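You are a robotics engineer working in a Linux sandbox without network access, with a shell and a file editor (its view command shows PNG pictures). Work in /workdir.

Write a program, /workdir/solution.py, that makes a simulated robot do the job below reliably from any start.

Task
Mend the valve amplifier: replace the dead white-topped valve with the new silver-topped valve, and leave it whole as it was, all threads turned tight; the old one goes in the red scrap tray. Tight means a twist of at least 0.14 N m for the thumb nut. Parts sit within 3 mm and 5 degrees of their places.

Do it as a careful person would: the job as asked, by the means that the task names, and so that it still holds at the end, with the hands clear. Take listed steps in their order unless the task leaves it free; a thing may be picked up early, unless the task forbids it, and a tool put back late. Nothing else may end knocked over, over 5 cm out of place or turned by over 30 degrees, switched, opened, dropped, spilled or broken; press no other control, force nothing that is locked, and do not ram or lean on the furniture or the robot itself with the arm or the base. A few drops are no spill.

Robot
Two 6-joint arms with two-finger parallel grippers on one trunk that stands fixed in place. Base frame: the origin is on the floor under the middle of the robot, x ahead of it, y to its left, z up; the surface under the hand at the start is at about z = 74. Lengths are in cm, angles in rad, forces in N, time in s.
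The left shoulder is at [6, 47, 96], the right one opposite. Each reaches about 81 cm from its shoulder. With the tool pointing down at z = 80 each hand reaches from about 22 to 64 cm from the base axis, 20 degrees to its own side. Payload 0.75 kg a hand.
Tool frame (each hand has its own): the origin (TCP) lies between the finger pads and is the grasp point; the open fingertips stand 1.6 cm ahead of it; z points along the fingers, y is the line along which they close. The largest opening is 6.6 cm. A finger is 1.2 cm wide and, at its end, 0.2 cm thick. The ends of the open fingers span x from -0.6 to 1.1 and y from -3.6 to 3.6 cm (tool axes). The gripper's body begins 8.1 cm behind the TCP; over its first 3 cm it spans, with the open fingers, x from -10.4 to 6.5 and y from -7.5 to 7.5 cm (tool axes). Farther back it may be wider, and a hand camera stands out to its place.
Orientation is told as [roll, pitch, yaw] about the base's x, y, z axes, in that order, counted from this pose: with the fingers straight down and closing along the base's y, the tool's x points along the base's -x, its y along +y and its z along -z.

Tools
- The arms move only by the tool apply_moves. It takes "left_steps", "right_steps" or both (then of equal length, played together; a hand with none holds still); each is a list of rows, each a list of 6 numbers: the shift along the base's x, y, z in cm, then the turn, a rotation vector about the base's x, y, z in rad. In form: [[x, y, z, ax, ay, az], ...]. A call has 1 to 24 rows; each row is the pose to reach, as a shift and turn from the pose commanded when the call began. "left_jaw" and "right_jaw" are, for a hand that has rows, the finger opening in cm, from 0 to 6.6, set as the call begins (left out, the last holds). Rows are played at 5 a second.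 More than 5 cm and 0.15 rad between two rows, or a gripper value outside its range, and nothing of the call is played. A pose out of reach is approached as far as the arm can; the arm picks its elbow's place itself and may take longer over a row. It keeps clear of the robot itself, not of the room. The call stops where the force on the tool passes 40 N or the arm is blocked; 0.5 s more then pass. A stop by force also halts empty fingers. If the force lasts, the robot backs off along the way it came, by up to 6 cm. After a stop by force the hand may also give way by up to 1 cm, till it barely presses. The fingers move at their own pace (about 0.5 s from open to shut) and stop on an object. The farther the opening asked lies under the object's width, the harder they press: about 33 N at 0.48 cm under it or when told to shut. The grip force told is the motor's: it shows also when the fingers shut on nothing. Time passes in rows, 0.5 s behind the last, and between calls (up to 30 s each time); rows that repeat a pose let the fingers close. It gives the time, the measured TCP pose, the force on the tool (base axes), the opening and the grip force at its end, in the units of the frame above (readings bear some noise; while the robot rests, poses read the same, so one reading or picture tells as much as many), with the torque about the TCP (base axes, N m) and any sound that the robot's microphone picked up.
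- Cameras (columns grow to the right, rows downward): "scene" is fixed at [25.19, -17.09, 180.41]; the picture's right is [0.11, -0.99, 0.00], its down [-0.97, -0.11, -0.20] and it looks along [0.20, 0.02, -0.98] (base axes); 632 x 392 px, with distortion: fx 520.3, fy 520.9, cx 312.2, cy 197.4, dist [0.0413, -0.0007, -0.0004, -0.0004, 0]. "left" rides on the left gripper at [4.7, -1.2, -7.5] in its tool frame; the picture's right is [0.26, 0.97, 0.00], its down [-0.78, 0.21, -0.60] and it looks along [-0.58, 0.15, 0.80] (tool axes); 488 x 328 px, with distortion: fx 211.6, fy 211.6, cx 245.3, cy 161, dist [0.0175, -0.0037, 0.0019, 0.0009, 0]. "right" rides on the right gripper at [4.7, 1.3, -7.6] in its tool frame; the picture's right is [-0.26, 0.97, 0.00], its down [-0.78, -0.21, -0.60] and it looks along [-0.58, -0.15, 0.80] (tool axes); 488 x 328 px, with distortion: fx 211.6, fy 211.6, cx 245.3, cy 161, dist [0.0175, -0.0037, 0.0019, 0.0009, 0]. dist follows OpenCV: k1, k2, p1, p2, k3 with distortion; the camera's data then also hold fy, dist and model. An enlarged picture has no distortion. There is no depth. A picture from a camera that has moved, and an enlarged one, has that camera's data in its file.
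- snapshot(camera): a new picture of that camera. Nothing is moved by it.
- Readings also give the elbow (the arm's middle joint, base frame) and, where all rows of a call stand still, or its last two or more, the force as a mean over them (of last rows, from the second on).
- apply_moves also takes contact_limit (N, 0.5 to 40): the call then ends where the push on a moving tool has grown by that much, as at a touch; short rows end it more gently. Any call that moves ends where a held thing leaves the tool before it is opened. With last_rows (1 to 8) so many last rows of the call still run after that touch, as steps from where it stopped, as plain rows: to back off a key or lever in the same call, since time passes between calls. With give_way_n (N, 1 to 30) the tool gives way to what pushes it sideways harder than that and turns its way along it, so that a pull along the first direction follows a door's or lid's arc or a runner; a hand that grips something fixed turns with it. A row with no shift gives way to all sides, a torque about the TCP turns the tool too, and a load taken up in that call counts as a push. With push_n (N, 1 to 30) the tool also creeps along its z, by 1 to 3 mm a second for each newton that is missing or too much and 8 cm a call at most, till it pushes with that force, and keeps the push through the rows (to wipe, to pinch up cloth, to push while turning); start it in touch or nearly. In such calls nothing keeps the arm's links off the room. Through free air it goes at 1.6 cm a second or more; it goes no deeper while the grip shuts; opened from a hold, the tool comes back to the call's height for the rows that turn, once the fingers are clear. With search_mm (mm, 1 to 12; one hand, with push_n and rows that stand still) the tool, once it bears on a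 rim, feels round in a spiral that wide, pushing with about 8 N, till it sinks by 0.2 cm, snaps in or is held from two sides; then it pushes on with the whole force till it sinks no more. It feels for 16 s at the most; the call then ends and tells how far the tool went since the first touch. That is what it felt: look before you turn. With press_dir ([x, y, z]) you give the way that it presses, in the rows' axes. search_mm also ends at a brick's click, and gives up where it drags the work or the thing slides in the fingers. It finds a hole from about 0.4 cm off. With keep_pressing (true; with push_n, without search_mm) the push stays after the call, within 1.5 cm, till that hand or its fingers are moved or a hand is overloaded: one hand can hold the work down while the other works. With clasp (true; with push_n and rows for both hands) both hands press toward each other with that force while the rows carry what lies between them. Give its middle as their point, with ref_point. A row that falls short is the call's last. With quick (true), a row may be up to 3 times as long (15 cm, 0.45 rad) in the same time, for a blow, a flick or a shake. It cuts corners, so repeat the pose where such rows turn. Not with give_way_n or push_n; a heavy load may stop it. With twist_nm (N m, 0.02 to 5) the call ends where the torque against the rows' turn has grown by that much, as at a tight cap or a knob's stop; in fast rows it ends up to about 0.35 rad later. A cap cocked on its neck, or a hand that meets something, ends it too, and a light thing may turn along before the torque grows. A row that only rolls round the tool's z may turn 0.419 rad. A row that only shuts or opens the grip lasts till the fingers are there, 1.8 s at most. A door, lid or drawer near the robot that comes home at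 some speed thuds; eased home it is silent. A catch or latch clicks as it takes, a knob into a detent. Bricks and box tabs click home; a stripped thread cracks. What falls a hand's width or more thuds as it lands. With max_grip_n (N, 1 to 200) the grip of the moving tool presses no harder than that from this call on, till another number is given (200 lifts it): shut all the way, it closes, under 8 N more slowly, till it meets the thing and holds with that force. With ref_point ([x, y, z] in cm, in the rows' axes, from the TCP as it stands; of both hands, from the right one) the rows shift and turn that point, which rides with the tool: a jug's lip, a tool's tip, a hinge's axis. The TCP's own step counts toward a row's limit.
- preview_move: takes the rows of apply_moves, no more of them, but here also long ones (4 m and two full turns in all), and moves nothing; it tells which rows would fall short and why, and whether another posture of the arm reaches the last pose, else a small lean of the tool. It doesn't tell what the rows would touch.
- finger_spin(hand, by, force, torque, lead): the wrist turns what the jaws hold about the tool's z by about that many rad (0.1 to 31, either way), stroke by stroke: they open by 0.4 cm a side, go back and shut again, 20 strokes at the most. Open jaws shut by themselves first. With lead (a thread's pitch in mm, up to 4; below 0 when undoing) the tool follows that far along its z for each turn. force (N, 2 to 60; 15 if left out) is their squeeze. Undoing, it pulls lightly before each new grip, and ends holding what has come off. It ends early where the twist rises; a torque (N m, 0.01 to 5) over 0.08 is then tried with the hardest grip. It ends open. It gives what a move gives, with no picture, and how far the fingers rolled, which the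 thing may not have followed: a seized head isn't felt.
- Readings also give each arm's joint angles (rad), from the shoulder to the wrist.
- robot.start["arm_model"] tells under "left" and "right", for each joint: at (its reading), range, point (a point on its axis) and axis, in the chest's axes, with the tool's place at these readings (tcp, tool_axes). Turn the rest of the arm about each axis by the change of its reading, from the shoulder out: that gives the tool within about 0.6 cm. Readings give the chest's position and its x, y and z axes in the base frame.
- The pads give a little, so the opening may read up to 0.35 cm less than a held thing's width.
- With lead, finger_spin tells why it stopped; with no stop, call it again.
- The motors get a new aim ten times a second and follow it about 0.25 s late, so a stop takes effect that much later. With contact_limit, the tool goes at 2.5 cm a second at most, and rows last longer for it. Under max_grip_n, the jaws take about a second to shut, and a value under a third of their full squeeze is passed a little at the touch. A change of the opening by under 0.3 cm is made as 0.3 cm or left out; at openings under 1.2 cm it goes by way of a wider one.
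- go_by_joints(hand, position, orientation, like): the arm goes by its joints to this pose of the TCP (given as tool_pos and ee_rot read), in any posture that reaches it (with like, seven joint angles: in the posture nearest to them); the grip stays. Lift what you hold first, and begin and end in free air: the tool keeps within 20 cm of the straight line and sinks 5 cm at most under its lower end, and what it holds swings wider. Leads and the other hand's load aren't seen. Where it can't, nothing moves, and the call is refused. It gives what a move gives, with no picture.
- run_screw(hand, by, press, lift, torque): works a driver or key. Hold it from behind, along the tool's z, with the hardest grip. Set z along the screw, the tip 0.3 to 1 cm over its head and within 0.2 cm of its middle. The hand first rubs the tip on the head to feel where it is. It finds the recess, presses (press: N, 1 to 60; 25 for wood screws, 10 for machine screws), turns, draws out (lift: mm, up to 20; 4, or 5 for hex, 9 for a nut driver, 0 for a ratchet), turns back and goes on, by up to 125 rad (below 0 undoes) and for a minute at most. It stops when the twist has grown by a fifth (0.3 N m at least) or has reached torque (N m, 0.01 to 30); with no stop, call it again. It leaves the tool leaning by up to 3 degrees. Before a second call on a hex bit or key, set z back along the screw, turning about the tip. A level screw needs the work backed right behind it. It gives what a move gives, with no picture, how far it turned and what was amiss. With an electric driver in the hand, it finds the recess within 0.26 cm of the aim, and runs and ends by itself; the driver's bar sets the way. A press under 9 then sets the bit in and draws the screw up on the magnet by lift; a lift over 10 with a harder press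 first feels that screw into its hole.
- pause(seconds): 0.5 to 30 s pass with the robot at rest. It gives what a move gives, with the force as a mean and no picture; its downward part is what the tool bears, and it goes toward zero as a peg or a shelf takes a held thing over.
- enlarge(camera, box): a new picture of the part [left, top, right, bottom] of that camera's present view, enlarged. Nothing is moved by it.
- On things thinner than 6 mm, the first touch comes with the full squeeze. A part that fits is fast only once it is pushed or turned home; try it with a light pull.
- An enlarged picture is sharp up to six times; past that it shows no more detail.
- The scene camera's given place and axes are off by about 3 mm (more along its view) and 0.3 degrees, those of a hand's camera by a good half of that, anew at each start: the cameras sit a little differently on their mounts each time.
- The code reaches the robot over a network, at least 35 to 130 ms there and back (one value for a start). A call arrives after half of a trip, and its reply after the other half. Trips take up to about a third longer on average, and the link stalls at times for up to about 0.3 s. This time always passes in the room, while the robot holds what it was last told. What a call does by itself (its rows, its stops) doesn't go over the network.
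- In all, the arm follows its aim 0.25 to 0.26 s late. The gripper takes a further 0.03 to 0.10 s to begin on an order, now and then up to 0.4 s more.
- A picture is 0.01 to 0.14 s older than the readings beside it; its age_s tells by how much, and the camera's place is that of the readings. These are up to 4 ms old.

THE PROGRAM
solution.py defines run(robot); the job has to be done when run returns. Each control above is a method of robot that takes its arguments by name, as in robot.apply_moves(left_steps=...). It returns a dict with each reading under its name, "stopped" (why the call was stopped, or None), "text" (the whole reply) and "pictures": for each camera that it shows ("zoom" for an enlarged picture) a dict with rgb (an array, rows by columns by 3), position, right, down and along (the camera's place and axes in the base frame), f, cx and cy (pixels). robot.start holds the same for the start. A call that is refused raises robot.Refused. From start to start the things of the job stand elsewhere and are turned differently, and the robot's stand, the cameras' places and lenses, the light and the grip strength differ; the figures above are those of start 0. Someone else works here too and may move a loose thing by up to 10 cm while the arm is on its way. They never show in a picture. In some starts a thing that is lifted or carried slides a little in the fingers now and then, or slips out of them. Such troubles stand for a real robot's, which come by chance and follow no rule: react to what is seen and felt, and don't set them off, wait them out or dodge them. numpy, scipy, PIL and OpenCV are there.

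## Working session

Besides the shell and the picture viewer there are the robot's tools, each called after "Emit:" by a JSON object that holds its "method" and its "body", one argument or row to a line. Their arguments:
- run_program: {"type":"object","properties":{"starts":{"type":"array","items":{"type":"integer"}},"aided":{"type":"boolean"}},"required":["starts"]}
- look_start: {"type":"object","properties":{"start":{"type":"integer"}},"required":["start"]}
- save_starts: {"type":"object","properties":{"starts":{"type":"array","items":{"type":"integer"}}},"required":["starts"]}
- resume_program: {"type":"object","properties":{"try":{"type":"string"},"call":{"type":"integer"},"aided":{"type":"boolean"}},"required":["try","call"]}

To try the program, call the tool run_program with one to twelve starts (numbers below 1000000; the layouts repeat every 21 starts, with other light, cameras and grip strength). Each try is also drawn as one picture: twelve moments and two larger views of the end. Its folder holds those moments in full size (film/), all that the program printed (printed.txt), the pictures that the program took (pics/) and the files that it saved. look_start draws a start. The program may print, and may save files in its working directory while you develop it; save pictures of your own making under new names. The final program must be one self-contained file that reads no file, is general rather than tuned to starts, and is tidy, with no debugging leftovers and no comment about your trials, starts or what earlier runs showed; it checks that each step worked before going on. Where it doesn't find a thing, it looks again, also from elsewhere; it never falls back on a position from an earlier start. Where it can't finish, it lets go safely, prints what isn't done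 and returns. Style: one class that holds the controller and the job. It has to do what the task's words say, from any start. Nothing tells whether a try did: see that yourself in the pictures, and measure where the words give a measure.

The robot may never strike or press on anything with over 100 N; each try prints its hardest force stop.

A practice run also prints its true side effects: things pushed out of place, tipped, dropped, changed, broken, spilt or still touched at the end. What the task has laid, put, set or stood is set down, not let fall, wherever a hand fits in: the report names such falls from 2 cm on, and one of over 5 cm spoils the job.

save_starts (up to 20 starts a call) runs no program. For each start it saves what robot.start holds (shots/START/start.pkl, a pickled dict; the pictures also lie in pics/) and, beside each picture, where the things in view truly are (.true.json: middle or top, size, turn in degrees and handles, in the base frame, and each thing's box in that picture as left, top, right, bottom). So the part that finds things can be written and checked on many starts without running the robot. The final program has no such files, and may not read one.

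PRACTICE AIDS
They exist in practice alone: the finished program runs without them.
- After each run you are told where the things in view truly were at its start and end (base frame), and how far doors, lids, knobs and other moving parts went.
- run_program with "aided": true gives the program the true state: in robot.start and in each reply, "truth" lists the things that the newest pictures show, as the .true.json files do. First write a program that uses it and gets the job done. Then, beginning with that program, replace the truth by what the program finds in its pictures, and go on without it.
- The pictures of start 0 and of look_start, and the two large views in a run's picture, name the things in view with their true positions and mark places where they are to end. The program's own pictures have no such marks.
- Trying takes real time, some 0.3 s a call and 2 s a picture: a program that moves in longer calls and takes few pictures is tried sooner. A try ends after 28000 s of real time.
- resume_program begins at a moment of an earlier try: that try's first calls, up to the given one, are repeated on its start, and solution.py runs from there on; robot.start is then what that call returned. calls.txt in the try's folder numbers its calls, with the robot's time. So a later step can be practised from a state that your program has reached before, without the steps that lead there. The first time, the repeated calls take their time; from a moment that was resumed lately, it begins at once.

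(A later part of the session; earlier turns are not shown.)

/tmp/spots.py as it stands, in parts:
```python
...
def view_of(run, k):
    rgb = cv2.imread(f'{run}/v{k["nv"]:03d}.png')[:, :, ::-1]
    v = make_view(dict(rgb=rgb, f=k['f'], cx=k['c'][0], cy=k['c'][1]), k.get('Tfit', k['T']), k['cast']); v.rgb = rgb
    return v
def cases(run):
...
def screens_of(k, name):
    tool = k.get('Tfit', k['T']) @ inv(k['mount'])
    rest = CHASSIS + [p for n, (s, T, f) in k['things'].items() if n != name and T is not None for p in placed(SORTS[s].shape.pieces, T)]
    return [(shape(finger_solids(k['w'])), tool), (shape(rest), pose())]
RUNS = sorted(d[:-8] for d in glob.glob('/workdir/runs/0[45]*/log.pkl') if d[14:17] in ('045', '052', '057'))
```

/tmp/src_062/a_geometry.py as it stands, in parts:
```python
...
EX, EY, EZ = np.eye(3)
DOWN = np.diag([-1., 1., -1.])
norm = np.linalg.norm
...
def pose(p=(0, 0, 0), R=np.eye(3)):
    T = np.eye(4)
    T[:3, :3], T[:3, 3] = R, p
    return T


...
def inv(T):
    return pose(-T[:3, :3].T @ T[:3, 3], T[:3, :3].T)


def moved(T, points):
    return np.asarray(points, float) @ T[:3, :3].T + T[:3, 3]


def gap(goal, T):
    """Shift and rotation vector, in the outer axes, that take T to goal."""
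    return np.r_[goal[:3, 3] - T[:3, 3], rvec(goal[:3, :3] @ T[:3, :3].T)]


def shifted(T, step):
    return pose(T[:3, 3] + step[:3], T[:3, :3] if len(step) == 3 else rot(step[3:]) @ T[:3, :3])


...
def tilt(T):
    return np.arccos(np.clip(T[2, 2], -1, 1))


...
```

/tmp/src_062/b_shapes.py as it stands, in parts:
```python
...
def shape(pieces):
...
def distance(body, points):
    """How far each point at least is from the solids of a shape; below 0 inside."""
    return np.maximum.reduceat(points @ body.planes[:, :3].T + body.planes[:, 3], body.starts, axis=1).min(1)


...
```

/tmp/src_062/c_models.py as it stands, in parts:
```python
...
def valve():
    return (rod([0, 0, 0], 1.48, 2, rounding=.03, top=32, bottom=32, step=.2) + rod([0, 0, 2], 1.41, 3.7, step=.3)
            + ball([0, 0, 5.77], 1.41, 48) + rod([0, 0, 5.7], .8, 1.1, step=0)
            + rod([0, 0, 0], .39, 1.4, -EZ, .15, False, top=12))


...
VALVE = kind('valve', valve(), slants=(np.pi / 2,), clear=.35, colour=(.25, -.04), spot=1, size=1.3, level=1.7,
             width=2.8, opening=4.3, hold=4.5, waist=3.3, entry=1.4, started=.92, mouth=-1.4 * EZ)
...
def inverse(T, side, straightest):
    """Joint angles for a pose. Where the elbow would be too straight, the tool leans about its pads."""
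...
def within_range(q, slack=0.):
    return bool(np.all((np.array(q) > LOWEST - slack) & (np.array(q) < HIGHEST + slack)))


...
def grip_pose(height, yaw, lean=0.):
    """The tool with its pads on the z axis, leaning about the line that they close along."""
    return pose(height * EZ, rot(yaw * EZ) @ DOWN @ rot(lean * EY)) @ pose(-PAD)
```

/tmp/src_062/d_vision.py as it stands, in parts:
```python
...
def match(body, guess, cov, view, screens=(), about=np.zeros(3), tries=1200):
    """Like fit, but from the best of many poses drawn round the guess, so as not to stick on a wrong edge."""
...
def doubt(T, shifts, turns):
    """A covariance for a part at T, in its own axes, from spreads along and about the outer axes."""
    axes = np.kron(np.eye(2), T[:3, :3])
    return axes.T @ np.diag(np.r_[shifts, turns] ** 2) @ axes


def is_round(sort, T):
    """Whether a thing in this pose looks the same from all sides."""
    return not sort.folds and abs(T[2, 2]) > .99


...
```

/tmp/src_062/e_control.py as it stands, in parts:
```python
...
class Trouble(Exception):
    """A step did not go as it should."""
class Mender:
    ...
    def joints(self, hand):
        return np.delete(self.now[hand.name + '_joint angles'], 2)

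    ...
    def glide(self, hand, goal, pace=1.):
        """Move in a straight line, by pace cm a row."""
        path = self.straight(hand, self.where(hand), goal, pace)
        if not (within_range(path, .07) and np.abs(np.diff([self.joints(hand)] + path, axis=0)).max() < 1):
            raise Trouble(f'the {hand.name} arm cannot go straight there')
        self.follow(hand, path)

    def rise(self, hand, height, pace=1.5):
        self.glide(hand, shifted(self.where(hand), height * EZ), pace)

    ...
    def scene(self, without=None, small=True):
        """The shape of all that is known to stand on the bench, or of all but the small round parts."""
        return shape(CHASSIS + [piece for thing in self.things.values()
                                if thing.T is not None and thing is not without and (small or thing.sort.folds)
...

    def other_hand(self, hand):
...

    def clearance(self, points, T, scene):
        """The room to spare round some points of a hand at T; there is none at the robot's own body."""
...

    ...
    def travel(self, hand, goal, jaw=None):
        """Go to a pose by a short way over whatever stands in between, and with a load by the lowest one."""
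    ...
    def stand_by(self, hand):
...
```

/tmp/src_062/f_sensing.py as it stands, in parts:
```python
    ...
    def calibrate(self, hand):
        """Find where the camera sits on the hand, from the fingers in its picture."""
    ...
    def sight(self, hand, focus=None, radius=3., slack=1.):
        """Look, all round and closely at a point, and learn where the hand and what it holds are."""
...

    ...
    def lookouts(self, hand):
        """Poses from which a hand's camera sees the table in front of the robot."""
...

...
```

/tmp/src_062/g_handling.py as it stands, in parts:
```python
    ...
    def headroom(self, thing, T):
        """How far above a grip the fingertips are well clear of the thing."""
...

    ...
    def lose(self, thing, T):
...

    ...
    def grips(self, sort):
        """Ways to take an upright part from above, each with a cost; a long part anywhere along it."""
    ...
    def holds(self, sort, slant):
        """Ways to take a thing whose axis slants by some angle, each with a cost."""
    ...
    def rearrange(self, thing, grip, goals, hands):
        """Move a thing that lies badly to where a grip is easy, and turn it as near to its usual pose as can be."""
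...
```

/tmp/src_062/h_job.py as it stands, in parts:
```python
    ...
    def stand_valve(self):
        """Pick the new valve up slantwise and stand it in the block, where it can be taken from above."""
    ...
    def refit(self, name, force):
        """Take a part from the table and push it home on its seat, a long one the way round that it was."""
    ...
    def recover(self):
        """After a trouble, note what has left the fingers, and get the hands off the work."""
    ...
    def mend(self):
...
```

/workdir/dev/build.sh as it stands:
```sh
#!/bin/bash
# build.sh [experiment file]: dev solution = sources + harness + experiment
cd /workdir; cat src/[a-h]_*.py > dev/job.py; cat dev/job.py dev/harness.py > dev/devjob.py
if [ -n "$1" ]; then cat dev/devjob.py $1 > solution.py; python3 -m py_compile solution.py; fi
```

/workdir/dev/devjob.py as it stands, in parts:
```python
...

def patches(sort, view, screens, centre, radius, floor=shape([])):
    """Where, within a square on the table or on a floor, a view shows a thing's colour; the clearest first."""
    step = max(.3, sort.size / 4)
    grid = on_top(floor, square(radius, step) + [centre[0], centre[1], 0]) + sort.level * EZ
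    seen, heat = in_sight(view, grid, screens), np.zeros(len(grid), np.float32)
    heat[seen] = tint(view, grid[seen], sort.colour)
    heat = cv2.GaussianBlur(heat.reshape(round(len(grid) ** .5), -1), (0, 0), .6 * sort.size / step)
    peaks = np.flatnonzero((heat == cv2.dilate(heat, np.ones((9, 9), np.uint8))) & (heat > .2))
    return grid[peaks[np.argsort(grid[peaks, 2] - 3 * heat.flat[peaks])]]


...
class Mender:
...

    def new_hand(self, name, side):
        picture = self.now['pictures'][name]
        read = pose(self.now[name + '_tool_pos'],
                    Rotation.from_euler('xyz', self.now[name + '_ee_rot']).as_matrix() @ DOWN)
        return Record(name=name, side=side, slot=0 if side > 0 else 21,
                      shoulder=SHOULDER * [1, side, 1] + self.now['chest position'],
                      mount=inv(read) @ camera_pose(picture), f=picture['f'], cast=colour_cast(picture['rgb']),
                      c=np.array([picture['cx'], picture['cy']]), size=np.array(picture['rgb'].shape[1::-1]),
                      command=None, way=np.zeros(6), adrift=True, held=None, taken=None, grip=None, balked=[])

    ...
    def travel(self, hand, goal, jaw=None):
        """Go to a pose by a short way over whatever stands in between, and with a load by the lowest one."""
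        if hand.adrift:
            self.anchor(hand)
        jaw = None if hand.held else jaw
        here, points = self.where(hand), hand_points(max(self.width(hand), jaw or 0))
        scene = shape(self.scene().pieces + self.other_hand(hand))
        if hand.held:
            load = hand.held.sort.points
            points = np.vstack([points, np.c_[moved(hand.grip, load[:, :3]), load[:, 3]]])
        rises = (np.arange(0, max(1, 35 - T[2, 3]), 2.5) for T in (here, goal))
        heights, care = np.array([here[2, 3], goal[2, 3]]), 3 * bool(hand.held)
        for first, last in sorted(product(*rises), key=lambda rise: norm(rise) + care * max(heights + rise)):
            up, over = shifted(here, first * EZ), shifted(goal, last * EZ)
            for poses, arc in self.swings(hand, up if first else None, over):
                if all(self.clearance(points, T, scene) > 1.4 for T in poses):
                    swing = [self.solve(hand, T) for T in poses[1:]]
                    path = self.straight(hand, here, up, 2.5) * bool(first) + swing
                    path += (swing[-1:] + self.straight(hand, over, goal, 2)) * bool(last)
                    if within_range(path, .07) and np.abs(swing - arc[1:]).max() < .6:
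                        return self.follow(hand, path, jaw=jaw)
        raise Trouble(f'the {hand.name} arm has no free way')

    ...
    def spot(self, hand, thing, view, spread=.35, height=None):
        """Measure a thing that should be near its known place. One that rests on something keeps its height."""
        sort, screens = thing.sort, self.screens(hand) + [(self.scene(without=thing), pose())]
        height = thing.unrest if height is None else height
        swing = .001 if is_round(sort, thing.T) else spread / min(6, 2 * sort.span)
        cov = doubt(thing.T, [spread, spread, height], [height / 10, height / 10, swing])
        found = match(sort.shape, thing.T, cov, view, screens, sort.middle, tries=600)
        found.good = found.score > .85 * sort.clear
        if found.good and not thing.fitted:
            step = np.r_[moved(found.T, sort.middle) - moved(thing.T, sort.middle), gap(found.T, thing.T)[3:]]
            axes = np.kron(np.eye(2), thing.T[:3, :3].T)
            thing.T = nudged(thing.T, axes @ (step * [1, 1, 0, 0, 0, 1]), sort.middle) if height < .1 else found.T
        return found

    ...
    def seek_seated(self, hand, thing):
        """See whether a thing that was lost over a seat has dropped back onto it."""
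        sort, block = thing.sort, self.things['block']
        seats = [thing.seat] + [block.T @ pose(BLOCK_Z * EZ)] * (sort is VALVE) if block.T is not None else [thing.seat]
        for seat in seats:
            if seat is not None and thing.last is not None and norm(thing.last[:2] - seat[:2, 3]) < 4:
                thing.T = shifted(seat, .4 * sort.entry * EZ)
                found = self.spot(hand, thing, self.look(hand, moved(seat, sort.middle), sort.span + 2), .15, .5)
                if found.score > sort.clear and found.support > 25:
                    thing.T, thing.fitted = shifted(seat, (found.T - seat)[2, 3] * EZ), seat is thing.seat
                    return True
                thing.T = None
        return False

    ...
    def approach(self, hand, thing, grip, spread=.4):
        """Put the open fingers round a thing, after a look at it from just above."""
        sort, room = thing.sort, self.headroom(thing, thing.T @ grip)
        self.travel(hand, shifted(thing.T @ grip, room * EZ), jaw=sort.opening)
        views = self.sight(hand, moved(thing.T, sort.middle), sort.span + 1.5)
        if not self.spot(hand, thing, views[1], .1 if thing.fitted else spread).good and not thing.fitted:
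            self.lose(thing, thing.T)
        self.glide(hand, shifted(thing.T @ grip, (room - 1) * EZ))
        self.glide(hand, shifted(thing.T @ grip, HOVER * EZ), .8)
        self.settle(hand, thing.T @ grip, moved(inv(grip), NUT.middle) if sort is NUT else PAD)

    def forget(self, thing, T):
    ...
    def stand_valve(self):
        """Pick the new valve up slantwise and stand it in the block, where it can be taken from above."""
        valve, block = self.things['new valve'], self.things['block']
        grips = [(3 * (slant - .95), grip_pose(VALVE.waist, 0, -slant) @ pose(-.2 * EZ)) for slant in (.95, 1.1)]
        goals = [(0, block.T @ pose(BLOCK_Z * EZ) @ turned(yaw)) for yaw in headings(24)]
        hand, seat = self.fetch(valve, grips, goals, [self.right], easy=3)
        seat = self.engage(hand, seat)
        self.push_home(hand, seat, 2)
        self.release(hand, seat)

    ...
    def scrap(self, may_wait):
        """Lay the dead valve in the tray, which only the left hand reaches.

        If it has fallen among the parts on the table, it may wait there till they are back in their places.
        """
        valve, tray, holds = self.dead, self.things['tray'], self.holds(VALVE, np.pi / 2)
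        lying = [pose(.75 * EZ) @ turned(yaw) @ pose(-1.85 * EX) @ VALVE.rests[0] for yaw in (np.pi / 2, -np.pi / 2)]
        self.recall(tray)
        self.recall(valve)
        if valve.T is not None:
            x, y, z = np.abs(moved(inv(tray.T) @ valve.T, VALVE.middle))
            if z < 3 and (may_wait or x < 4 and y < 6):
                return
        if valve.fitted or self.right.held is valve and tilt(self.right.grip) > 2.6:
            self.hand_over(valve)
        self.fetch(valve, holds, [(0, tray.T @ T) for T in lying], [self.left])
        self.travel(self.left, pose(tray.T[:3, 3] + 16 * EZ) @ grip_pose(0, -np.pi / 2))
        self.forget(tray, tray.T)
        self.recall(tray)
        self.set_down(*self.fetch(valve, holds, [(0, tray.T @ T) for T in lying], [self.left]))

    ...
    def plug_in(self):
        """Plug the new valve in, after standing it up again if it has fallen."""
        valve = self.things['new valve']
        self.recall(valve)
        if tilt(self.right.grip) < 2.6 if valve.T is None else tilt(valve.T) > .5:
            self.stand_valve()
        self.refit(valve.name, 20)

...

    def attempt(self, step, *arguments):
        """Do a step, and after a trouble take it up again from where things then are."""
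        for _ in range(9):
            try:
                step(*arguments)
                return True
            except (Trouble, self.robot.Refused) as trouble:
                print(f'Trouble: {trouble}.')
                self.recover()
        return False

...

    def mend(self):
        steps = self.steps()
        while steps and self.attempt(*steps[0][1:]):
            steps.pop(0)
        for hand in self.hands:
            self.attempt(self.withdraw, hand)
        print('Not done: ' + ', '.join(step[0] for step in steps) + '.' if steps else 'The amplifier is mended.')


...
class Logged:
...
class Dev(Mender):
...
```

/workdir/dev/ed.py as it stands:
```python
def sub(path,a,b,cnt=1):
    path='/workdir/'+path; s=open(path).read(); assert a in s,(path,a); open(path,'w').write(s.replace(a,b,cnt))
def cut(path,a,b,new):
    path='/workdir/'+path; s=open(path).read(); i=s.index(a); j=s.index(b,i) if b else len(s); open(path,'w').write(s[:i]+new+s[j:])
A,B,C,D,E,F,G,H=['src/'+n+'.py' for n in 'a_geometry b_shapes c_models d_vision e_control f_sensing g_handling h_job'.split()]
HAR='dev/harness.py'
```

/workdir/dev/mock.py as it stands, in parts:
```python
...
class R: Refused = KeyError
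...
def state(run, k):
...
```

View /workdir/runs/062_start180/film.png

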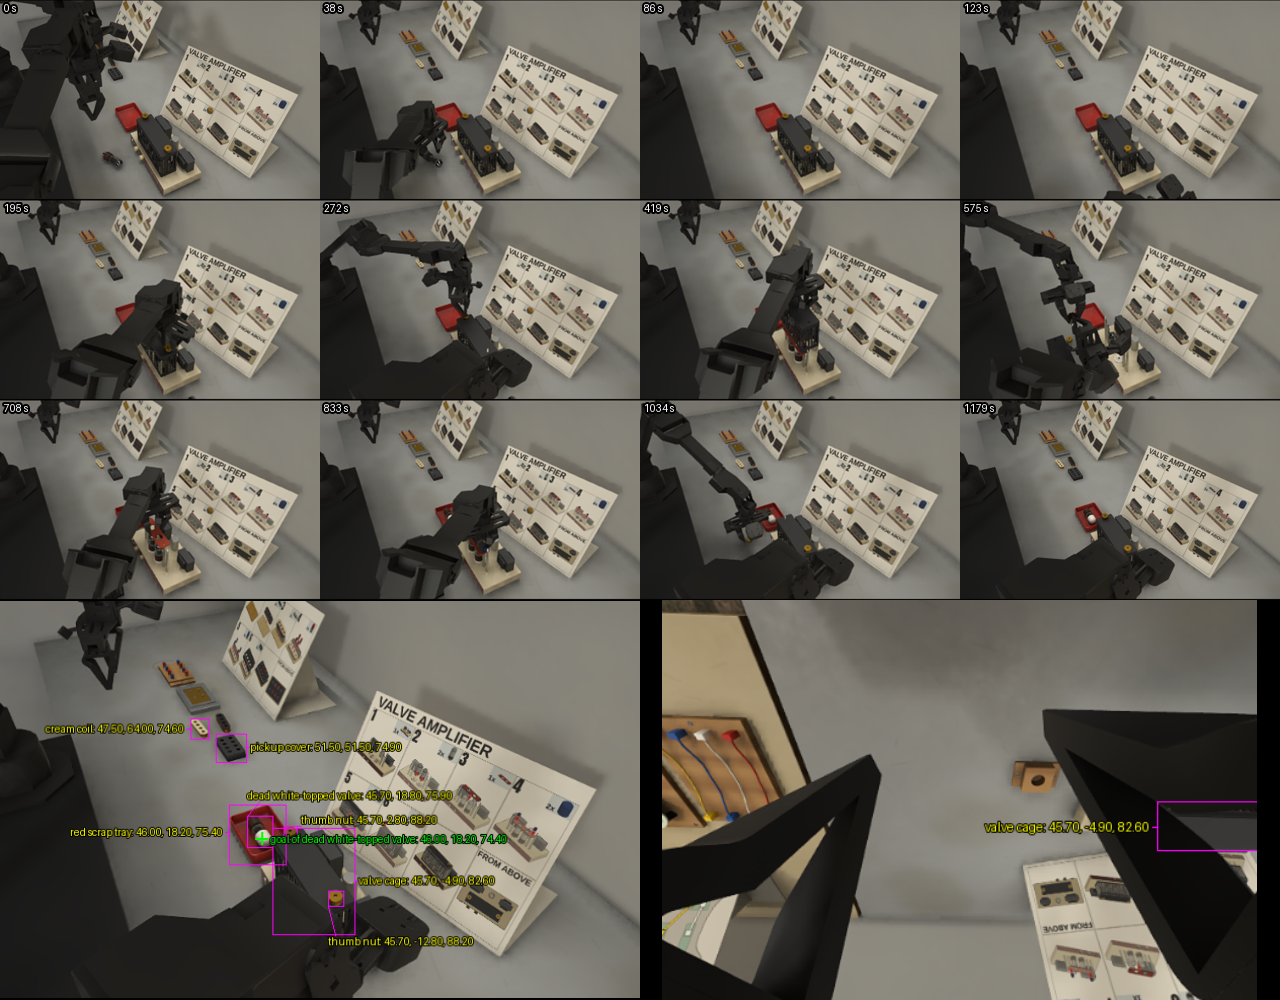

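```bash
cd /workdir; grep -h "RECOVER" runs/0[45][0-9]*/log.txt | sed 's/.*Trouble: //' | cut -c1-70 | sort | uniq -c | sort -rn | head -20; grep -l "left hand does not get" runs/0[45]*/log.txt runs/054*/printed.txt | head
```

```text
     27 the right nut cannot be reached
     15 test drop
     11 the right arm was stopped (out of reach)
      9 the retainer is not where it was
      8 the new valve cannot be reached
      8 the left nut was not found
      3 the right nut is not where it was
      3 the right hand does not get to its place
      3 the left hand does not get to its place
      2 there is no good grip for the right valve
      2 the right valve is not where it was
      2 the right arm was stopped (stopped in row 5 (right hand): the held thi
      2 the right arm was stopped (stopped in row 2 (right hand): the force on
      2 the new valve is not where it was
      1 the right arm was stopped (stopped in row 6 (right hand): the held thi
      1 the right arm was stopped (stopped in row 16 (right hand): the held th
      1 the right arm was stopped (stopped in row 10 (right hand): the held th
      1 the right arm was stopped (stopped in row 1 (right hand): the held thi
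      1 the right arm was stopped (stopped in row 1 (right hand): the force on
      1 the left arm was stopped (stopped in row 6 (left hand): the held thing
runs/043_start109/log.txt
runs/052_start151/log.txt
```

```bash
cd /workdir; for f in $(grep -l "retainer is not where" runs/0[45]*/log.txt); do echo "## $f"; grep -B4 -A7 "retainer is not where" $f | grep -vE 'locate|tint' | cut -c1-150 | head -14; done; for f in runs/043_start109/log.txt runs/052_start151/log.txt; do echo "## $f"; grep -B5 -A3 "left hand does not get" $f | cut -c1-150 | head -20; done
```

```text
## runs/042_start87/log.txt
[700s c485] plan retainer 1.94 0.0s right [ 0.72  0.53  1.99 -0.43  0.4   1.1 ] -> [ 0.    0.   11.02] [ 0.74  0.74  1.12  0.25  1.07 -0.83]
  v94 spot retainer 0.31 n154 [ -4.67 -16.47   0.02] by [0.14 0.15 0.02] [-0.   0.2  1.3] BAD
[704s c488] RECOVER <run_path>.Trouble: the retainer is not where it was
  v96 recognise retainer 0.38 [  0.03 -16.11   1.18] [-0.  0.  1.] n153 0.8s
  v97 recognise retainer 0.51 [ -5.16 -16.64   0.81] [-0.01 -0.    1.  ] n140 0.8s
[708s c493] plan retainer 0.31 0.0s right [ 0.66  0.51  1.96 -0.09  0.47  0.72] -> [ 0.    0.   11.02] [ 0.82  0.93  0.74  0.01  1.45 -0.67]
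  v99 spot retainer 0.72 n175 [ -5.36 -16.63   1.07] by [0.07 0.02 0.06] [0.7 0.1 0.2] 
## runs/043_start116/log.txt
[582s c396] ==== 11 put the retainer back
[582s c396] plan retainer 1.89 0.1s right [-0.01  0.32  2.39 -0.04  0.44 -1.57] -> [ 0.    0.   11.02] [ 0.69  0.65  1.26 -0.04  1.23 -0.87]
  v88 spot retainer 0.01 n176 [-11.74 -32.55   0.  ] by [0.18 0.29 0.  ] [ 0.  0. -2.] BAD
[588s c399] RECOVER <run_path>.Trouble: the retainer is not where it was
  v90 recognise retainer 0.71 [-21.03 -30.97  -0.01] [-0. -0.  1.] n77 1.2s
[591s c403] plan retainer 4.26 0.4s right [ 0.5   0.26  2.62 -0.62  0.48 -0.49] -> [ 0.    0.   11.02] [ 0.81  0.92  0.79 -0.24  1.65 -0.74]
  v92 spot retainer 0.25 n170 [-21.01 -30.85   0.08] by [0.02 0.12 0.08] [-0.1 -0.   0. ] BAD
[596s c406] RECOVER <run_path>.Trouble: the retainer is not where it was
  v94 recognise retainer 0.33 [-21.07 -30.78   0.12] [0. 0. 1.] n170 2.2s
  v96 recognise retainer 0.24 [-20.75 -40.35   0.09] [0. 0. 1.] n167 0.8s
  v97 recognise retainer 0.59 [-20.8  -35.61   0.  ] [0. 0. 1.] n130 1.4s
  v98 recognise retainer 0.60 [-20.83 -35.6    0.02] [0. 0. 1.] n129 0.8s
## runs/044_start124/log.txt
[591s c435] ==== 11 put the retainer back
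[591s c435] plan retainer 1.53 0.2s right [ 0.01  0.49  2.04 -0.07  0.6  -1.59] -> [ 0.    0.   11.02] [ 0.65  0.8   0.98 -0.07  1.35 -0.95]
  v86 spot retainer 0.02 n167 [ -7.17 -33.17  -0.  ] by [ 0.9  -0.33 -0.  ] [-0.  -0.  -1.7] BAD
[597s c438] RECOVER <run_path>.Trouble: the retainer is not where it was
  v88 recognise retainer 0.74 [-14.83 -33.94  -0.28] [ 0. -0.  1.] n75 4.0s
[601s c442] plan retainer 1.54 0.3s right [-0.02  0.37  2.29 -0.08  0.46 -1.62] -> [ 0.    0.   11.02] [ 0.66  0.81  0.96 -0.08  1.35 -0.96]
  v90 spot retainer 0.67 n174 [-14.65 -33.92   0.12] by [0.18 0.02 0.12] [-0.3 -0.1  0.5] 
  trim [-0.03  0.05  0.61] -> [ 0.4  -0.01  0.56] [-0.3 -0.8  0. ] 6 calls
## runs/044_start137/log.txt
[651s c453] ==== 11 put the retainer back
[651s c453] plan retainer 1.52 0.1s right [-0.02  0.38  2.26 -0.03  0.51 -1.58] -> [ 0.    0.   11.02] [ 0.69  0.65  1.27 -0.03  1.24 -0.86]
  v91 spot retainer 0.15 n168 [ -7.28 -32.99   0.  ] by [1.1  0.01 0.  ] [ 0.  -0.  -0.7] BAD
[657s c456] RECOVER <run_path>.Trouble: the retainer is not where it was
  v93 recognise retainer 0.75 [ -3.64 -37.04  -0.05] [-0.    0.01  1.  ] n120 1.9s
[661s c460] plan retainer 1.53 0.4s right [-0.12  0.48  2.05 -0.04  0.62 -1.66] -> [ 0.    0.   11.02] [ 0.69  0.65  1.25 -0.04  1.24 -0.86]
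  v95 spot retainer 0.67 n176 [ -3.62 -37.18   0.03] by [ 0.03 -0.15  0.03] [-0.2 -0.1  0.4] 
  trim [-0.08 -0.12  0.54] -> [ 0.3  -0.04  0.5 ] [ 0.3 -0.7 -0.5] 4 calls
## runs/052_start150/log.txt
  v79 spot retainer 0.70 n175 [ -8.24 -32.89   0.04] by [-0.1   0.06  0.04] [ 0.3  0.  -0.4] 
  trim [-0.21  0.07  0.35] -> [0.01 0.02 0.31] [-0.2 -0.1  0.2] 6 calls
  settled [0.2  0.03 0.31] [-0.6  0.5  3.9]
[638s c444] grasp retainer 0.0 [1.7 0.6 0.7]
[638s c444] RECOVER <run_path>.Trouble: the retainer is not where it was
  v81 recognise retainer 0.66 [ -6.68 -32.73  -0.06] [0. 0. 1.] n102 4.2s
[640s c448] plan retainer 1.72 0.5s right [ 0.28  0.42  2.15 -0.    0.55  1.94] -> [ 0.    0.   11.02] [ 0.82  0.93  0.73 -0.    1.46  2.49]
  v83 spot retainer 0.67 n174 [ -6.68 -32.58   0.01] by [0.   0.15 0.01] [-0.2 -0.  -0.1] 
  trim [-0.08  0.04  0.49] -> [0.3  0.06 0.38] [-0.  -0.9  0.8] 6 calls
## runs/052_start151/log.txt
[630s c438] ==== 11 put the retainer back
[630s c438] plan retainer 1.48 0.2s right [ 0.27  0.4   2.21  0.02  0.52 -1.25] -> [ 0.    0.   11.02] [ 0.81  0.94  0.71  0.02  1.49 -0.74]
  v83 spot retainer 0.01 n175 [ -9.01 -32.96   0.  ] by [-0.47  0.01  0.  ] [ 0.  -0.   3.6] BAD
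[637s c441] RECOVER <run_path>.Trouble: the retainer is not where it was
  v85 recognise retainer 0.51 [-14.77 -34.22   0.03] [ 0. -0.  1.] n80 3.0s
  v86 recognise retainer 0.24 [-17.14 -20.6   -0.01] [-0. -0.  1.] n38 3.9s
[642s c446] plan retainer 2.07 0.6s right [ 0.3   0.29  2.45  0.03  0.4  -1.22] -> [ 0.    0.   11.02] [ 0.81  0.95  0.7   0.03  1.5  -0.73]
  v88 spot retainer 0.36 n174 [-14.74 -34.18   0.04] by [0.03 0.04 0.04] [ 0.1 -0.  -0.3] BAD
[647s c449] RECOVER <run_path>.Trouble: the retainer is not where it was
  v90 recognise retainer 0.42 [-14.71 -24.57   0.12] [-0.  0.  1.] n133 3.7s
  v91 recognise retainer 0.72 [-14.91 -29.19  -0.07] [-0.  0.  1.] n158 5.1s
[651s c454] plan retainer 1.77 0.3s right [ 0.47  0.32  2.38  0.03  0.44 -1.04] -> [ 0.    0.   11.02] [ 0.81  0.95  0.69  0.03  1.5  -0.74]
## runs/052_start155/log.txt
[658s c462] ==== 11 put the retainer back
[658s c462] plan retainer 4.54 0.6s right [ 0.22  0.79  1.44  0.38  1.01 -1.88] -> [ 0.    0.   11.02] [ 0.57  0.53  1.49  0.33  0.97 -1.06]
  v88 spot retainer 0.35 n137 [  3.37 -15.48   0.01] by [-0.48  0.05  0.01] [-0.  -0.   5.3] BAD
[665s c465] RECOVER <run_path>.Trouble: the retainer is not where it was
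  v90 recognise retainer 0.42 [  3.53 -15.79   0.74] [-0. -0.  1.] n131 4.3s
[669s c469] plan retainer 0.41 0.4s right [0.28 0.68 1.6  0.54 0.86 1.11] -> [ 0.    0.   11.02] [0.74 0.77 1.05 0.03 1.33 2.4 ]
  v92 spot retainer 0.67 n203 [  3.67 -16.02   2.37] by [ 0.07 -0.1   0.06] [ 0.7 -1.6  0.1] 
  trim [ 0.08 -0.    0.53] -> [0.1  0.04 0.37] [ 0.1 -0.4 -0.4] 2 calls
## runs/043_start109/log.txt
  settled [-0.12 -0.04 -0.79] [ 5.5 -7.6  6.6]
  v141 locate l 0.87 n103 far 1.5 [ 0.09 -0.07  0.21] [0.1 0.4 0.4] 
  v141 inspect left nut 0.76 n46 [-0. -0.  0.] [0. 0. 0.] 
[942s c690] height left nut seen 0.60 joints [-0.12 -0.04  0.36] force [ 5.5 -7.6  6.6]
[948s c691] stroke -2.88 2.1 0.04 [-2.9  3.5  0.1]
[963s c702] RECOVER <run_path>.Trouble: the left hand does not get to its place
  v142 locate l 0.72 n329 far 1.1 [0.19 0.14 0.08] [-0.   0.3  0.1] 
  v143 spot left nut 0.60 n67 [-0.    7.78 14.01] by [-0.   -0.02  0.1 ] [0. 0. 0.] 
  trim [ 0.02 -0.19  0.58] -> [ 0.07 -0.08  0.58] [-2.7 -2.4 -0.3] 2 calls
--
[978s c714] stroke -2.88 2.11 0.03 [ 14.7 -16.7   3.4]
  trim [ 0.17 -0.09  0.62] -> [ 0.09 -0.02  0.2 ] [-2.6 -2.3  0.1] 6 calls
[993s c722] stroke -2.87 2.08 -0.03 [-7.4  8.1  0.1]
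  trim [ 0.16 -0.03  0.24] -> [ 0.16 -0.03  0.24] [-2.6 -2.4 -0.5] 0 calls
[1002s c724] stroke -2.88 2.09 0.02 [ 14.7 -16.3   3.4]
[1021s c735] RECOVER <run_path>.Trouble: the left hand does not get to its place
  v144 locate l 0.66 n318 far 0.7 [-0.13  0.02  0.09] [-0.1  0.2  0.1] 
  v145 spot left nut 0.64 n65 [-0.01  7.78 13.79] by [-0.01 -0.02  0.1 ] [ 0.  0. -0.] 
  trim [ 0.05 -0.21  0.51] -> [ 0.07 -0.09  0.6 ] [-2.7 -2.5 -0.1] 1 calls
## runs/052_start151/log.txt
[1070s c797] grasp left nut 2.08 [ 0.8 -1.3 -0.1]
  v153 locate l 0.83 n186 far 2.9 [0.14 0.08 0.16] [0.4 0.5 0.5] 
  v154 inspect left nut 0.61 n98 [ 0.04  0.01 -0.  ] [-0.1  1.4  0. ] 
  v155 locate l 0.79 n166 far 2.3 [-0.17 -0.02 -0.17] [ 0.3 -0.2 -0.1] 
  v156 inspect left nut 0.54 n100 [0.03 0.01 0.03] [-0.1  0.9  0. ] 
[1096s c815] RECOVER <run_path>.Trouble: the left hand does not get to its place
[1098s c816] plan left nut 1.62 0.1s left  -> [ 0.   7.8 13.5] [ 0.85  0.94  0.62 -0.02  1.47  0.02]
  v157 locate l 0.86 n190 far 2.2 [0.16 0.06 0.15] [-0.1  0.6  0.3] 
  v158 inspect left nut 0.60 n99 [ 0.18  0.01 -0.05] [ 0.  -1.1  0. ] 
```

```bash
cd /workdir; python3 - <<'EOF'
import sys; sys.path.insert(0, 'dev')
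from ed import *
sub(E, '''        """Go to a pose by a short way over whatever stands in between, and with a load by the lowest one."""
''', '''        """Go to a pose by a short way over whatever stands in between, and with a load by the lowest one.

        If the other hand is close by to begin with, it is enough to get no closer.
        """
''')
sub(E, '''        scene = shape(self.scene().pieces + self.other_hand(hand))
        if hand.held:
            load = hand.held.sort.points
            points = np.vstack([points, np.c_[moved(hand.grip, load[:, :3]), load[:, 3]]])
''', '''        scene, other = self.scene(), shape(self.other_hand(hand))
        if hand.held:
            load = hand.held.sort.points
            points = np.vstack([points, np.c_[moved(hand.grip, load[:, :3]), load[:, 3]]])

        def apart(T):
            return (distance(other, moved(T, points[:, :3])) - points[:, 3]).min()

        least = min(1.4, apart(here) - .3)
''')
sub(E, '''                if all(self.clearance(points, T, scene) > 1.4 for T in poses):''',
       '''                if all(self.clearance(points, T, scene) > 1.4 and apart(T) > least for T in poses):''')
sub(D, '''def patches(sort''', '''def outdone(sort, found, cov, view, screens):
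    """Whether a long thing fits clearly better farther along its length, where its sides look the same."""
    length = EY if sort.folds else EZ
    wide = cov + np.diag(np.r_[4 * length, 0, 0, 0])
    rivals = (match(sort.shape, found.T @ pose(far * length), wide, view, screens, sort.middle) for far in (-7, -3, 3, 7))
    return any(rival.score > found.score + .08 and rival.support > .6 * found.support
               and norm(gap(rival.T, found.T)[:3]) > .7 for rival in rivals)


def patches(sort''')
sub(F, '''        found.good = found.score > .85 * sort.clear
        if found.good and not thing.fitted:
''', '''        may_slide = not (thing.fitted or is_round(sort, thing.T)) and sort.span > 3
        found.good = found.score > .85 * sort.clear and not (may_slide and outdone(sort, found, cov, view, screens))
        if found.good and not thing.fitted:
''')
EOF
awk 'length>120' src/*.py; dev/build.sh; cat > /tmp/a4.py <<'EOF'
from spots import *
def one(run):
    out = []
    for run, k, name, sort, T in cases(run):
        if sort.span < 3 or is_round(sort, T): continue
        v, sc = view_of(run, k), screens_of(k, name); axis = T[:3, 1] if sort.folds else T[:3, 2]
        row = []
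        for d in 0, -1.5, 1.5, -3, 3, -4.5, 4.5, -6, 6, -9, 9:
            G = shifted(T, d * axis); sw = .4 / min(6, 2 * sort.span)
            cov = doubt(G, [.4, .4, .04], [.004, .004, sw])
            f = match(sort.shape, G, cov, v, sc, sort.middle, tries=600); ok = f.score > .85 * sort.clear
            row.append((ok, abs(gap(f.T, T)[:3] @ axis) > .7, ok and outdone(sort, f, cov, v, sc)))
        out.append((sort.name, run[-8:], k['nv'], np.array(row)))
    return out
if __name__ == '__main__':
    from multiprocessing import Pool
    with Pool(2) as p: res = sum(p.map(one, RUNS, 1), [])
    for name in 'cage', 'retainer', 'valve':
        ok, wrong, od = np.array([r[3] for r in res if r[0] == name]).transpose(2, 0, 1)
        print(name, 'wrong accepted before', (ok & wrong).sum(0), 'after', (ok & wrong & ~od).sum(0), 'right rejected', (ok & ~wrong & od).sum(0), 'of', len(ok))
EOF
cd /tmp; time python3 a4.py
```

```text
    rivals = (match(sort.shape, found.T @ pose(far * length), wide, view, screens, sort.middle) for far in (-7, -3, 3, 7))
cage wrong accepted before [ 0  0  7 25 25 25 24 23 16  1  0] after [0 0 0 0 0 0 0 0 0 0 0] right rejected [0 0 0 0 0 0 0 0 0 0 0] of 25
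retainer wrong accepted before [ 0  0  0 25  3 25  2 25  2  3  1] after [0 0 0 0 0 0 0 0 0 0 0] right rejected [0 0 0 0 0 0 0 0 0 0 0] of 27
valve wrong accepted before [ 0  6  1 29 23 29 33 27 18 13 19] after [0 0 1 0 1 1 1 1 1 5 1] right rejected [1 0 0 0 0 0 0 0 0 0 0] of 62
real	1m17.211s
user	2m31.157s
sys	0m0.773s
```

```bash
cd /workdir; python3 - <<'EOF'
import sys; sys.path.insert(0, 'dev')
from ed import *
cut(D, 'def outdone(', 'def patches(sort', '''def match_along(sort, found, cov, view, screens):
    """The fit found for a long thing, or a clearly better one along its length, where its sides look the same."""
    length = EY if sort.folds else EZ
    wide = cov + np.diag(np.r_[4 * length, 0, 0, 0])
    fits = [match(sort.shape, found.T @ pose(far * length), wide, view, screens, sort.middle) for far in (-7, -3, 3, 7)]
    better = [other for other in fits if other.score > found.score + .08 and other.support > .6 * found.support]
    return max(better, key=lambda other: other.score, default=found)


''')
sub(F, '''        may_slide = not (thing.fitted or is_round(sort, thing.T)) and sort.span > 3
        found.good = found.score > .85 * sort.clear and not (may_slide and outdone(sort, found, cov, view, screens))
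        if found.good and not thing.fitted:
''', '''        good = found.score > .85 * sort.clear
        if good and sort.span > 3 and not (thing.fitted or is_round(sort, thing.T)):
            found = match_along(sort, found, cov, view, screens)
        found.good = good
        if good and not thing.fitted:
''')
sub(F, '''                if found.score > sort.clear and found.support > 25:
''', '''                if found.score > sort.clear and found.support > 25 and norm((found.T - seat)[:2, 3]) < 1:
''')
sub(G, '''        sort, room = thing.sort, self.headroom(thing, thing.T @ grip)
        self.travel(hand, shifted(thing.T @ grip, room * EZ), jaw=sort.opening)
''', '''        sort, expected, room = thing.sort, thing.T, self.headroom(thing, thing.T @ grip)
        self.travel(hand, shifted(thing.T @ grip, room * EZ), jaw=sort.opening)
''')
sub(G, '''            self.lose(thing, thing.T)
        self.glide(hand, shifted(thing.T @ grip, (room - 1) * EZ))
''', '''            self.lose(thing, thing.T)
        if norm(gap(thing.T @ grip, expected @ grip)[:3]) > 2.5:
            raise Trouble(f'the {thing.name} has been moved')
        self.glide(hand, shifted(thing.T @ grip, (room - 1) * EZ))
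''')
sub(H, '''        grips = [(3 * (slant - .95), grip_pose(VALVE.waist, 0, -slant) @ pose(-.2 * EZ)) for slant in (.95, 1.1)]
''', '''        grips = [(3 * (slant - .95), grip_pose(VALVE.waist, 0, -slant) @ pose(-.2 * EZ)) for slant in (.95, 1.1)]
        grips += self.grips(VALVE) if self.by_top(valve) else []
''')
sub(H, '''        if valve.fitted or self.right.held is valve and tilt(self.right.grip) > 2.6:
''', '''        if valve.fitted or self.by_top(valve):
''')
sub(H, '''        if tilt(self.right.grip) < 2.6 if valve.T is None else tilt(valve.T) > .5:
''', '''        if not self.by_top(valve) if valve.T is None else tilt(valve.T) > .5:
''')
sub(E, '''    def new_hand(self''', '''    def by_top(self, valve):
        """Whether a valve is held from above."""
        return self.right.held is valve and tilt(self.right.grip) > 2.6

    def new_hand(self''')
cut(H, '    def attempt(self', '    def mend(self', '''    def put_away(self, hand):
        """Set down what a hand holds. A valve held from above cannot be laid, and goes where it came from."""
        thing = hand.held
        if thing and not self.by_top(thing):
            self.rearrange(thing, inv(hand.grip), [(0, pose())], [hand])
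        elif thing is self.things['new valve']:
            self.stand_valve()
        elif thing:
            self.refit(thing.name, 20)

    def attempt(self, step, *arguments):
        """Do a step. After a trouble take it up again from where things then are, now and then with a new grip."""
        for tries in range(1, 11):
            try:
                for hand in self.hands if tries % 4 == 0 else ():
                    self.put_away(hand)
                step(*arguments)
                return True
            except (Trouble, self.robot.Refused) as trouble:
                print(f'Trouble: {trouble}.')
                self.recover()
        return False

    def withdraw(self, hand):
        self.put_away(hand)
        self.stand_by(hand)

''')
EOF
awk 'length>120' src/*.py; grep -n "def tilt" -A4 src/a_geometry.py
```

```text
82:def tilt(T):
83-    return np.arccos(np.clip(T[2, 2], -1, 1))
84-
85-
86-def headings(count):
```

```bash
cd /workdir; python3 - <<'EOF'
import sys; sys.path.insert(0, 'dev')
from ed import *
sub(E, '''    def by_top(self, valve):
        """Whether a valve is held from above."""
        return self.right.held is valve and tilt(self.right.grip) > 2.6
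''', '''    def by_top(self, thing):
        """Whether a thing is a valve that is held from above."""
        return thing.sort is VALVE and self.right.held is thing and tilt(self.right.grip) > 2.6
''')
EOF
dev/build.sh; cat > /tmp/st.py <<'EOF'
import sys, glob; sys.path.insert(0, '/workdir/dev')
from mock import *
class Ideal(Mender):
    def anchor(self, hand): hand.command, hand.adrift = self.joints(hand), False
    def follow(self, hand, path, jaw=None):
        self.now[hand.name + '_joint angles'] = list(np.insert(path[-1], 2, 0)); self.n = len(path)
def trial(start):
    r = R(); r.start = start; m = Ideal(r); m.now = dict(start)
    return m
def go(m):
    for h in m.left, m.right: m.stand_by(h)
    m.travel(m.right, m.lookouts(m.right)[0], jaw=6.6)
rows = []
for f in sorted(glob.glob('/workdir/shots/*/start.pkl')):
    s = pickle.load(open(f, 'rb')); rows.append(np.r_[s['left_tool_pos'], s['right_tool_pos'], s['left_ee_rot'], s['right_ee_rot'], s['chest position']])
    try: go(trial(s))
    except Trouble as e: print(f, e)
rows = np.array(rows); print(len(rows), rows.min(0), rows.max(0), sep='\n')
rng = np.random.default_rng(0); bad = []
for k in range(400):
    m = trial(s); pl = rng.uniform([25, 0, 103], [38, 22, 112]); pr = rng.uniform([25, -76, 103], [45, -7, 117]) if k % 2 else pl + rng.uniform([-3, -20, -3], [3, -15.5, 3])
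    pr[0] = max(pr[0], 25)
    for h, p in (m.left, pl), (m.right, pr): m.now[h.name + '_joint angles'] = list(np.insert(inverse(pose(p - h.shoulder, DOWN), h.side, .62), 2, 0))
    if not all(within_range(m.joints(h)) for h in m.hands) or pl[1] - pr[1] < 15.5: continue
    try: go(m)
    except Trouble as e: bad.append(k); print(pl, pr, e)
print(len(bad))
EOF
python3 /tmp/st.py | tail -30
```

```text
41
[ 26.02   2.81 103.85  26.03 -28.27 103.93   0.01   0.01  -0.01  -0.01   0.01   0.    -0.02  -0.01  95.97]
[ 36.61  20.16 110.19  39.61  -8.56 113.29   0.02   0.01  -0.    -0.01   0.01   0.     0.02   0.02  96.02]
[ 27.36  10.33 111.93] [ 25.32 -50.4  107.68] the right arm has no free way
[ 32.79   0.62 106.06] [ 25.   -42.7  111.51] the right arm has no free way
2
```

```bash
cd /workdir; sed -i 's/    pr\[0\] = max(pr\[0\], 25)/    pr[0] = 25.8; pr[1] = rng.uniform(-62, -35)/; s/pose(p - h.shoulder, DOWN)/pose(p - h.shoulder, rot(rng.uniform(-.025, .025, 3)) @ DOWN)/' /tmp/st.py; python3 /tmp/st.py | tail -12; python3 - <<'EOF'
import glob, json, numpy as np, re
np.set_printoptions(precision=1, suppress=True)
for d in sorted(glob.glob('/workdir/runs/*_start*')):
    try: r = json.load(open(f'{d}/pics/000_right.json'))
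    except Exception: continue
    if r['position'][1] < -32 and r['position'][2] > 105 and abs(r['along'][2] + .8) < .05: print(d[-12:], np.array(r['position']))
EOF
```

```text
41
[ 26.02   2.81 103.85  26.03 -28.27 103.93   0.01   0.01  -0.01  -0.01   0.01   0.    -0.02  -0.01  95.97]
[ 36.61  20.16 110.19  39.61  -8.56 113.29   0.02   0.01  -0.    -0.01   0.01   0.     0.02   0.02  96.02]
0
043_start112 [ 25.3 -73.3 115.5]
045_start143 [ 39.5 -33.2 111.7]
045_start147 [ 37.8 -33.1 113.7]
```

```bash
cd /workdir; cat > /tmp/x177.py <<'EOF'
OLD = False
if OLD: match_along = lambda sort, found, *a: found
def run(robot):
    for name in 'left', 'right':
        robot.start['pictures'][name] = robot.snapshot(camera=name)['pictures'][name]
    s = Dev(Logged(robot)); s.state[42:44] = 45.65, -10; s.cov[42:, 42:] = np.diag([.5, .5, .3, .02]) ** 2
    t = s.things
    for n, T in ('block', pose([-.25, -22, 0])), ('tray', pose([.3, 23.2, 0])), ('cage', pose([-17, 2, 0])), ('right nut', pose([-11.3, -21.1, 0])), ('left nut', pose([-11.3, -15.6, 0])):
        t[n].T, t[n].fitted = T, False
    s.anchor(s.right); s.rise(s.right, 5); s.stand_by(s.right); s.calibrate(s.right)
    s.travel(s.right, s.lookouts(s.right)[0]); s.sight(s.right); s.sight(s.right)
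    s.go(14, 15)
EOF
dev/build.sh /tmp/x177.py; sed -n 505,530p runs/062_start177/calls.txt | tr '\n' ';'
```

```text
505 713.4 s apply_moves;506 713.5 s enlarge;507 713.7 s enlarge;508 715.8 s apply_moves;509 716.6 s apply_moves;510 717.9 s apply_moves;511 718.0 s enlarge;512 718.1 s enlarge;513 720.1 s apply_moves;514 720.9 s apply_moves;515 721.7 s apply_moves;516 722.5 s apply_moves;517 723.4 s apply_moves;518 724.2 s apply_moves;519 724.3 s enlarge;520 726.4 s apply_moves;521 727.8 s apply_moves;522 729.2 s apply_moves;523 729.4 s enlarge;524 731.4 s apply_moves;525 732.4 s apply_moves;526 733.7 s apply_moves;527 733.9 s enlarge;528 734.0 s enlarge;529 737.3 s apply_moves;530 737.4 s enlarge;
```

Emit:
{"method": "resume_program", "body": {
  "try": "062_start177",
  "call": 531
}}

```text
start 177: the program ran to its end; ended at 830 s after 88 calls; force stops 0; side effects: none; picture: runs/065_start177/film.png
truly, at the start (base frame, cm): valve cage middle [45.7, -10.0, 82.6], turned -90.0 degrees; silver-topped valve middle [45.7, -7.6, 81.1], turned -90.0 degrees; silver-topped valve middle [51.1, -30.2, 75.5], turned -53.0 degrees; thumb nut middle [45.7, -2.2, 88.2], turned -90.0 degrees; thumb nut middle [45.7, -17.8, 88.2], turned -90.0 degrees; dead white-topped valve middle [45.7, -12.4, 81.1], turned -90.0 degrees; amp scrap top [46.0, 13.2, 74.4], turned -90.0 degrees; amplifier chassis middle [47.9, -10.0, 81.3], turned -90.0 degrees; red scrap tray middle [46.0, 13.2, 75.4], turned -90.0 degrees; amplifier leaflet middle [73.0, -19.1, 87.3], turned -90.0 degrees
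truly, at the end (base frame, cm): valve cage middle [45.7, -10.1, 82.6], turned -90.0 degrees; silver-topped valve middle [45.7, -7.6, 81.1], turned -90.0 degrees; silver-topped valve middle [45.7, -12.4, 81.1], turned -2.0 degrees; thumb nut middle [34.3, -25.6, 74.7], turned -149.0 degrees; thumb nut middle [34.3, -31.1, 74.7], turned -179.0 degrees; dead white-topped valve middle [45.7, 13.3, 75.9], turned -178.0 degrees; amp scrap top [46.0, 13.2, 74.4], turned -90.0 degrees; amplifier chassis middle [47.9, -10.0, 81.3], turned -90.0 degrees; red scrap tray middle [46.0, 13.2, 75.4], turned -90.0 degrees; amplifier leaflet middle [73.0, -19.1, 87.3], turned -90.0 degrees; pickup cover middle [51.5, 46.5, 74.9], turned -90.0 degrees; cream coil middle [47.5, 59.0, 74.6], turned -86.0 degrees; black coil middle [54.0, 59.0, 74.6], turned -93.0 degrees
Trouble: the cage has been moved.
Trouble: the cage does not go home.
```

```bash
cd /workdir; grep -vE 'tint' runs/065_start177/log.txt | cut -c1-150 | tail -48
```

```text
  mount right 0.92 [ 0.15  0.   -0.07]
  v1 locate r 0.77 n195 far 0.9 [-0.27  0.48  0.29] [1.9 0.  0.9] 
  v2 locate r 0.77 n195 far 0.7 [-0.01 -0.02  0.03] [ 0.1 -0.1  0. ] 
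[746s c7] ==== 14 put the cage back
[746s c7] plan cage 0.13 0.0s right [ 1.04  0.55  1.63 -0.02  0.99 -0.52] -> [0.  0.  3.8] [ 0.75  0.79  1.04 -0.02  1.34 -0.81]
  v3 locate r 0.77 n362 far 1.7 [ 0.06 -0.08 -0.07] [0.2 1.  0. ] 
  v4 spot cage 0.78 n148 [-16.99   8.93   0.15] by [0.01 6.93 0.15] [ 0.   0.1 -0.2] 
[751s c10] RECOVER <run_path>.Trouble: the cage has been moved
[755s c12] plan cage 0.12 0.0s right [ 1.12  0.73  1.29 -0.04  1.14 -0.43] -> [0.  0.  3.8] [ 0.76  0.79  1.05 -0.04  1.33 -0.79]
  v5 locate r 0.81 n324 far 1.6 [-0.11 -0.28  0.17] [0.8 0.2 0.3] 
  v6 spot cage 0.79 n125 [-17.11   8.9    0.23] by [-0.13 -0.03  0.23] [ 0.1 -0.1  0.6] 
  trim [-0.08  0.01  0.18] -> [0.05 0.25 0.45] [0.9 0.  0.1] 7 calls
  settled [0.13 0.2  0.19] [0.6 0.3 2.9]
[770s c27] grasp cage 5.55 [-1.1 -2.2 -0.6]
  v7 locate r 0.00 n0 far 0.0 [0. 0. 0.] [0. 0. 0.] BAD
  v8 inspect cage 0.86 n253 [ 0.2  -0.05 -0.34] [-0.5 -0.3  0.6] 
  v9 locate r 0.00 n0 far 0.0 [ 0.55 -0.36  0.17] [ 0.  -0.7 -0.8] BAD
  v10 inspect cage 0.86 n250 [ 0.2  -0.05 -0.34] [-0.4 -0.3  0.6] 
  trim [-0.14 -0.07  0.25] -> [0.09 0.02 0.88] [ 0.1 -0.   0.1] 6 calls
  settled [ 0.1  -0.14 -0.29] [-5.8 -6.5  9.8]
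  v11 locate r 0.62 n18 far 2.6 [ 0.26 -2.24 -0.3 ] [-1.2 -0.3 -2.8] BAD
  v11 inspect cage 0.82 n122 [ 0.14 -0.04 -0.34] [-0.2  2.4  0.6] 
[794s c51] height cage seen 1.07 joints [ 0.1  -0.14  1.06] force [-5.8 -6.5  9.8]
  v12 locate r 0.68 n12 far 1.0 [-0.13 -0.3  -0.1 ] [-0.7 -0.5  1.7] BAD
  v12 inspect cage 0.82 n118 [ 0.14 -0.01 -0.39] [0.1 5.8 0.8] 
[799s c55] height cage seen 1.05 joints [ 0.26 -0.11  0.98] force [-13.8 -13.1  17.5]
[801s c56] RECOVER <run_path>.Trouble: the cage does not go home
[803s c57] plan cage 1.59 0.0s right  -> [0.  0.  3.8] [ 0.74  0.75  1.13  0.05  1.22 -0.85]
  v13 locate r 0.00 n0 far 0.0 [0. 0. 0.] [0. 0. 0.] BAD
  v14 inspect cage 0.84 n228 [-0.  0.  0.] [0. 0. 0.] 
  v15 locate r 0.00 n0 far 0.0 [0.08 0.02 0.05] [ 0.1 -0.1 -0.1] BAD
  v16 inspect cage 0.82 n228 [ 0. -0.  0.] [ 0.1 -0.1  0. ] 
  trim [-0.04 -0.05  0.35] -> [ 0.21 -0.04  0.24] [-0.7 -1.2  0.3] 6 calls
  settled [ 0.32 -0.18 -0.68] [3.7 1.8 5.3]
  v17 locate r 0.71 n11 far 0.7 [-0.15 -0.26 -0.18] [-0.4 -0.5  1.4] BAD
  v17 inspect cage 0.82 n114 [ 0.01 -0.01 -0.  ] [ 0.   0.4 -0.1] 
[820s c77] height cage seen 0.67 joints [ 0.32 -0.18  0.67] force [3.7 1.8 5.3]
  v18 locate r 0.71 n14 far 0.6 [-0.28 -0.27 -0.32] [-0.2 -0.4  0.9] 
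  v18 inspect cage 0.79 n115 [-0.03 -0.02 -0.01] [-0.2 -0.  -0.3] 
[825s c81] height cage seen 0.10 joints [ 0.31 -0.08  0.41] force [-6.9 -8.3 10.4]
[827s c82] release cage off [0.39 0.01 0.32] force [4.4 2.3 0.8]
  v19 locate r 0.76 n505 far 1.7 [-0.4   0.07 -0.29] [-0.3 -0.5 -0.6] 
  v20 spot cage 0.73 n108 [-0.   -0.02  3.81] by [-0.   -0.02  0.01] [ 0.1  0.  -0. ] 
[829s c86] CHECKPOINT 15
```

```bash
cd /workdir; sed -i 's/^OLD = False/OLD = True/; s/^if OLD: match_along = lambda sort, found, \*a: found/_ma, _n = match_along, []\ndef match_along(sort, found, *a):\n    _n.append(1); return found if len(_n) == 1 else _ma(sort, found, *a)/' /tmp/x177.py; head -5 /tmp/x177.py; dev/build.sh /tmp/x177.py
```

```text
OLD = True
_ma, _n = match_along, []
def match_along(sort, found, *a):
    _n.append(1); return found if len(_n) == 1 else _ma(sort, found, *a)
def run(robot):
```

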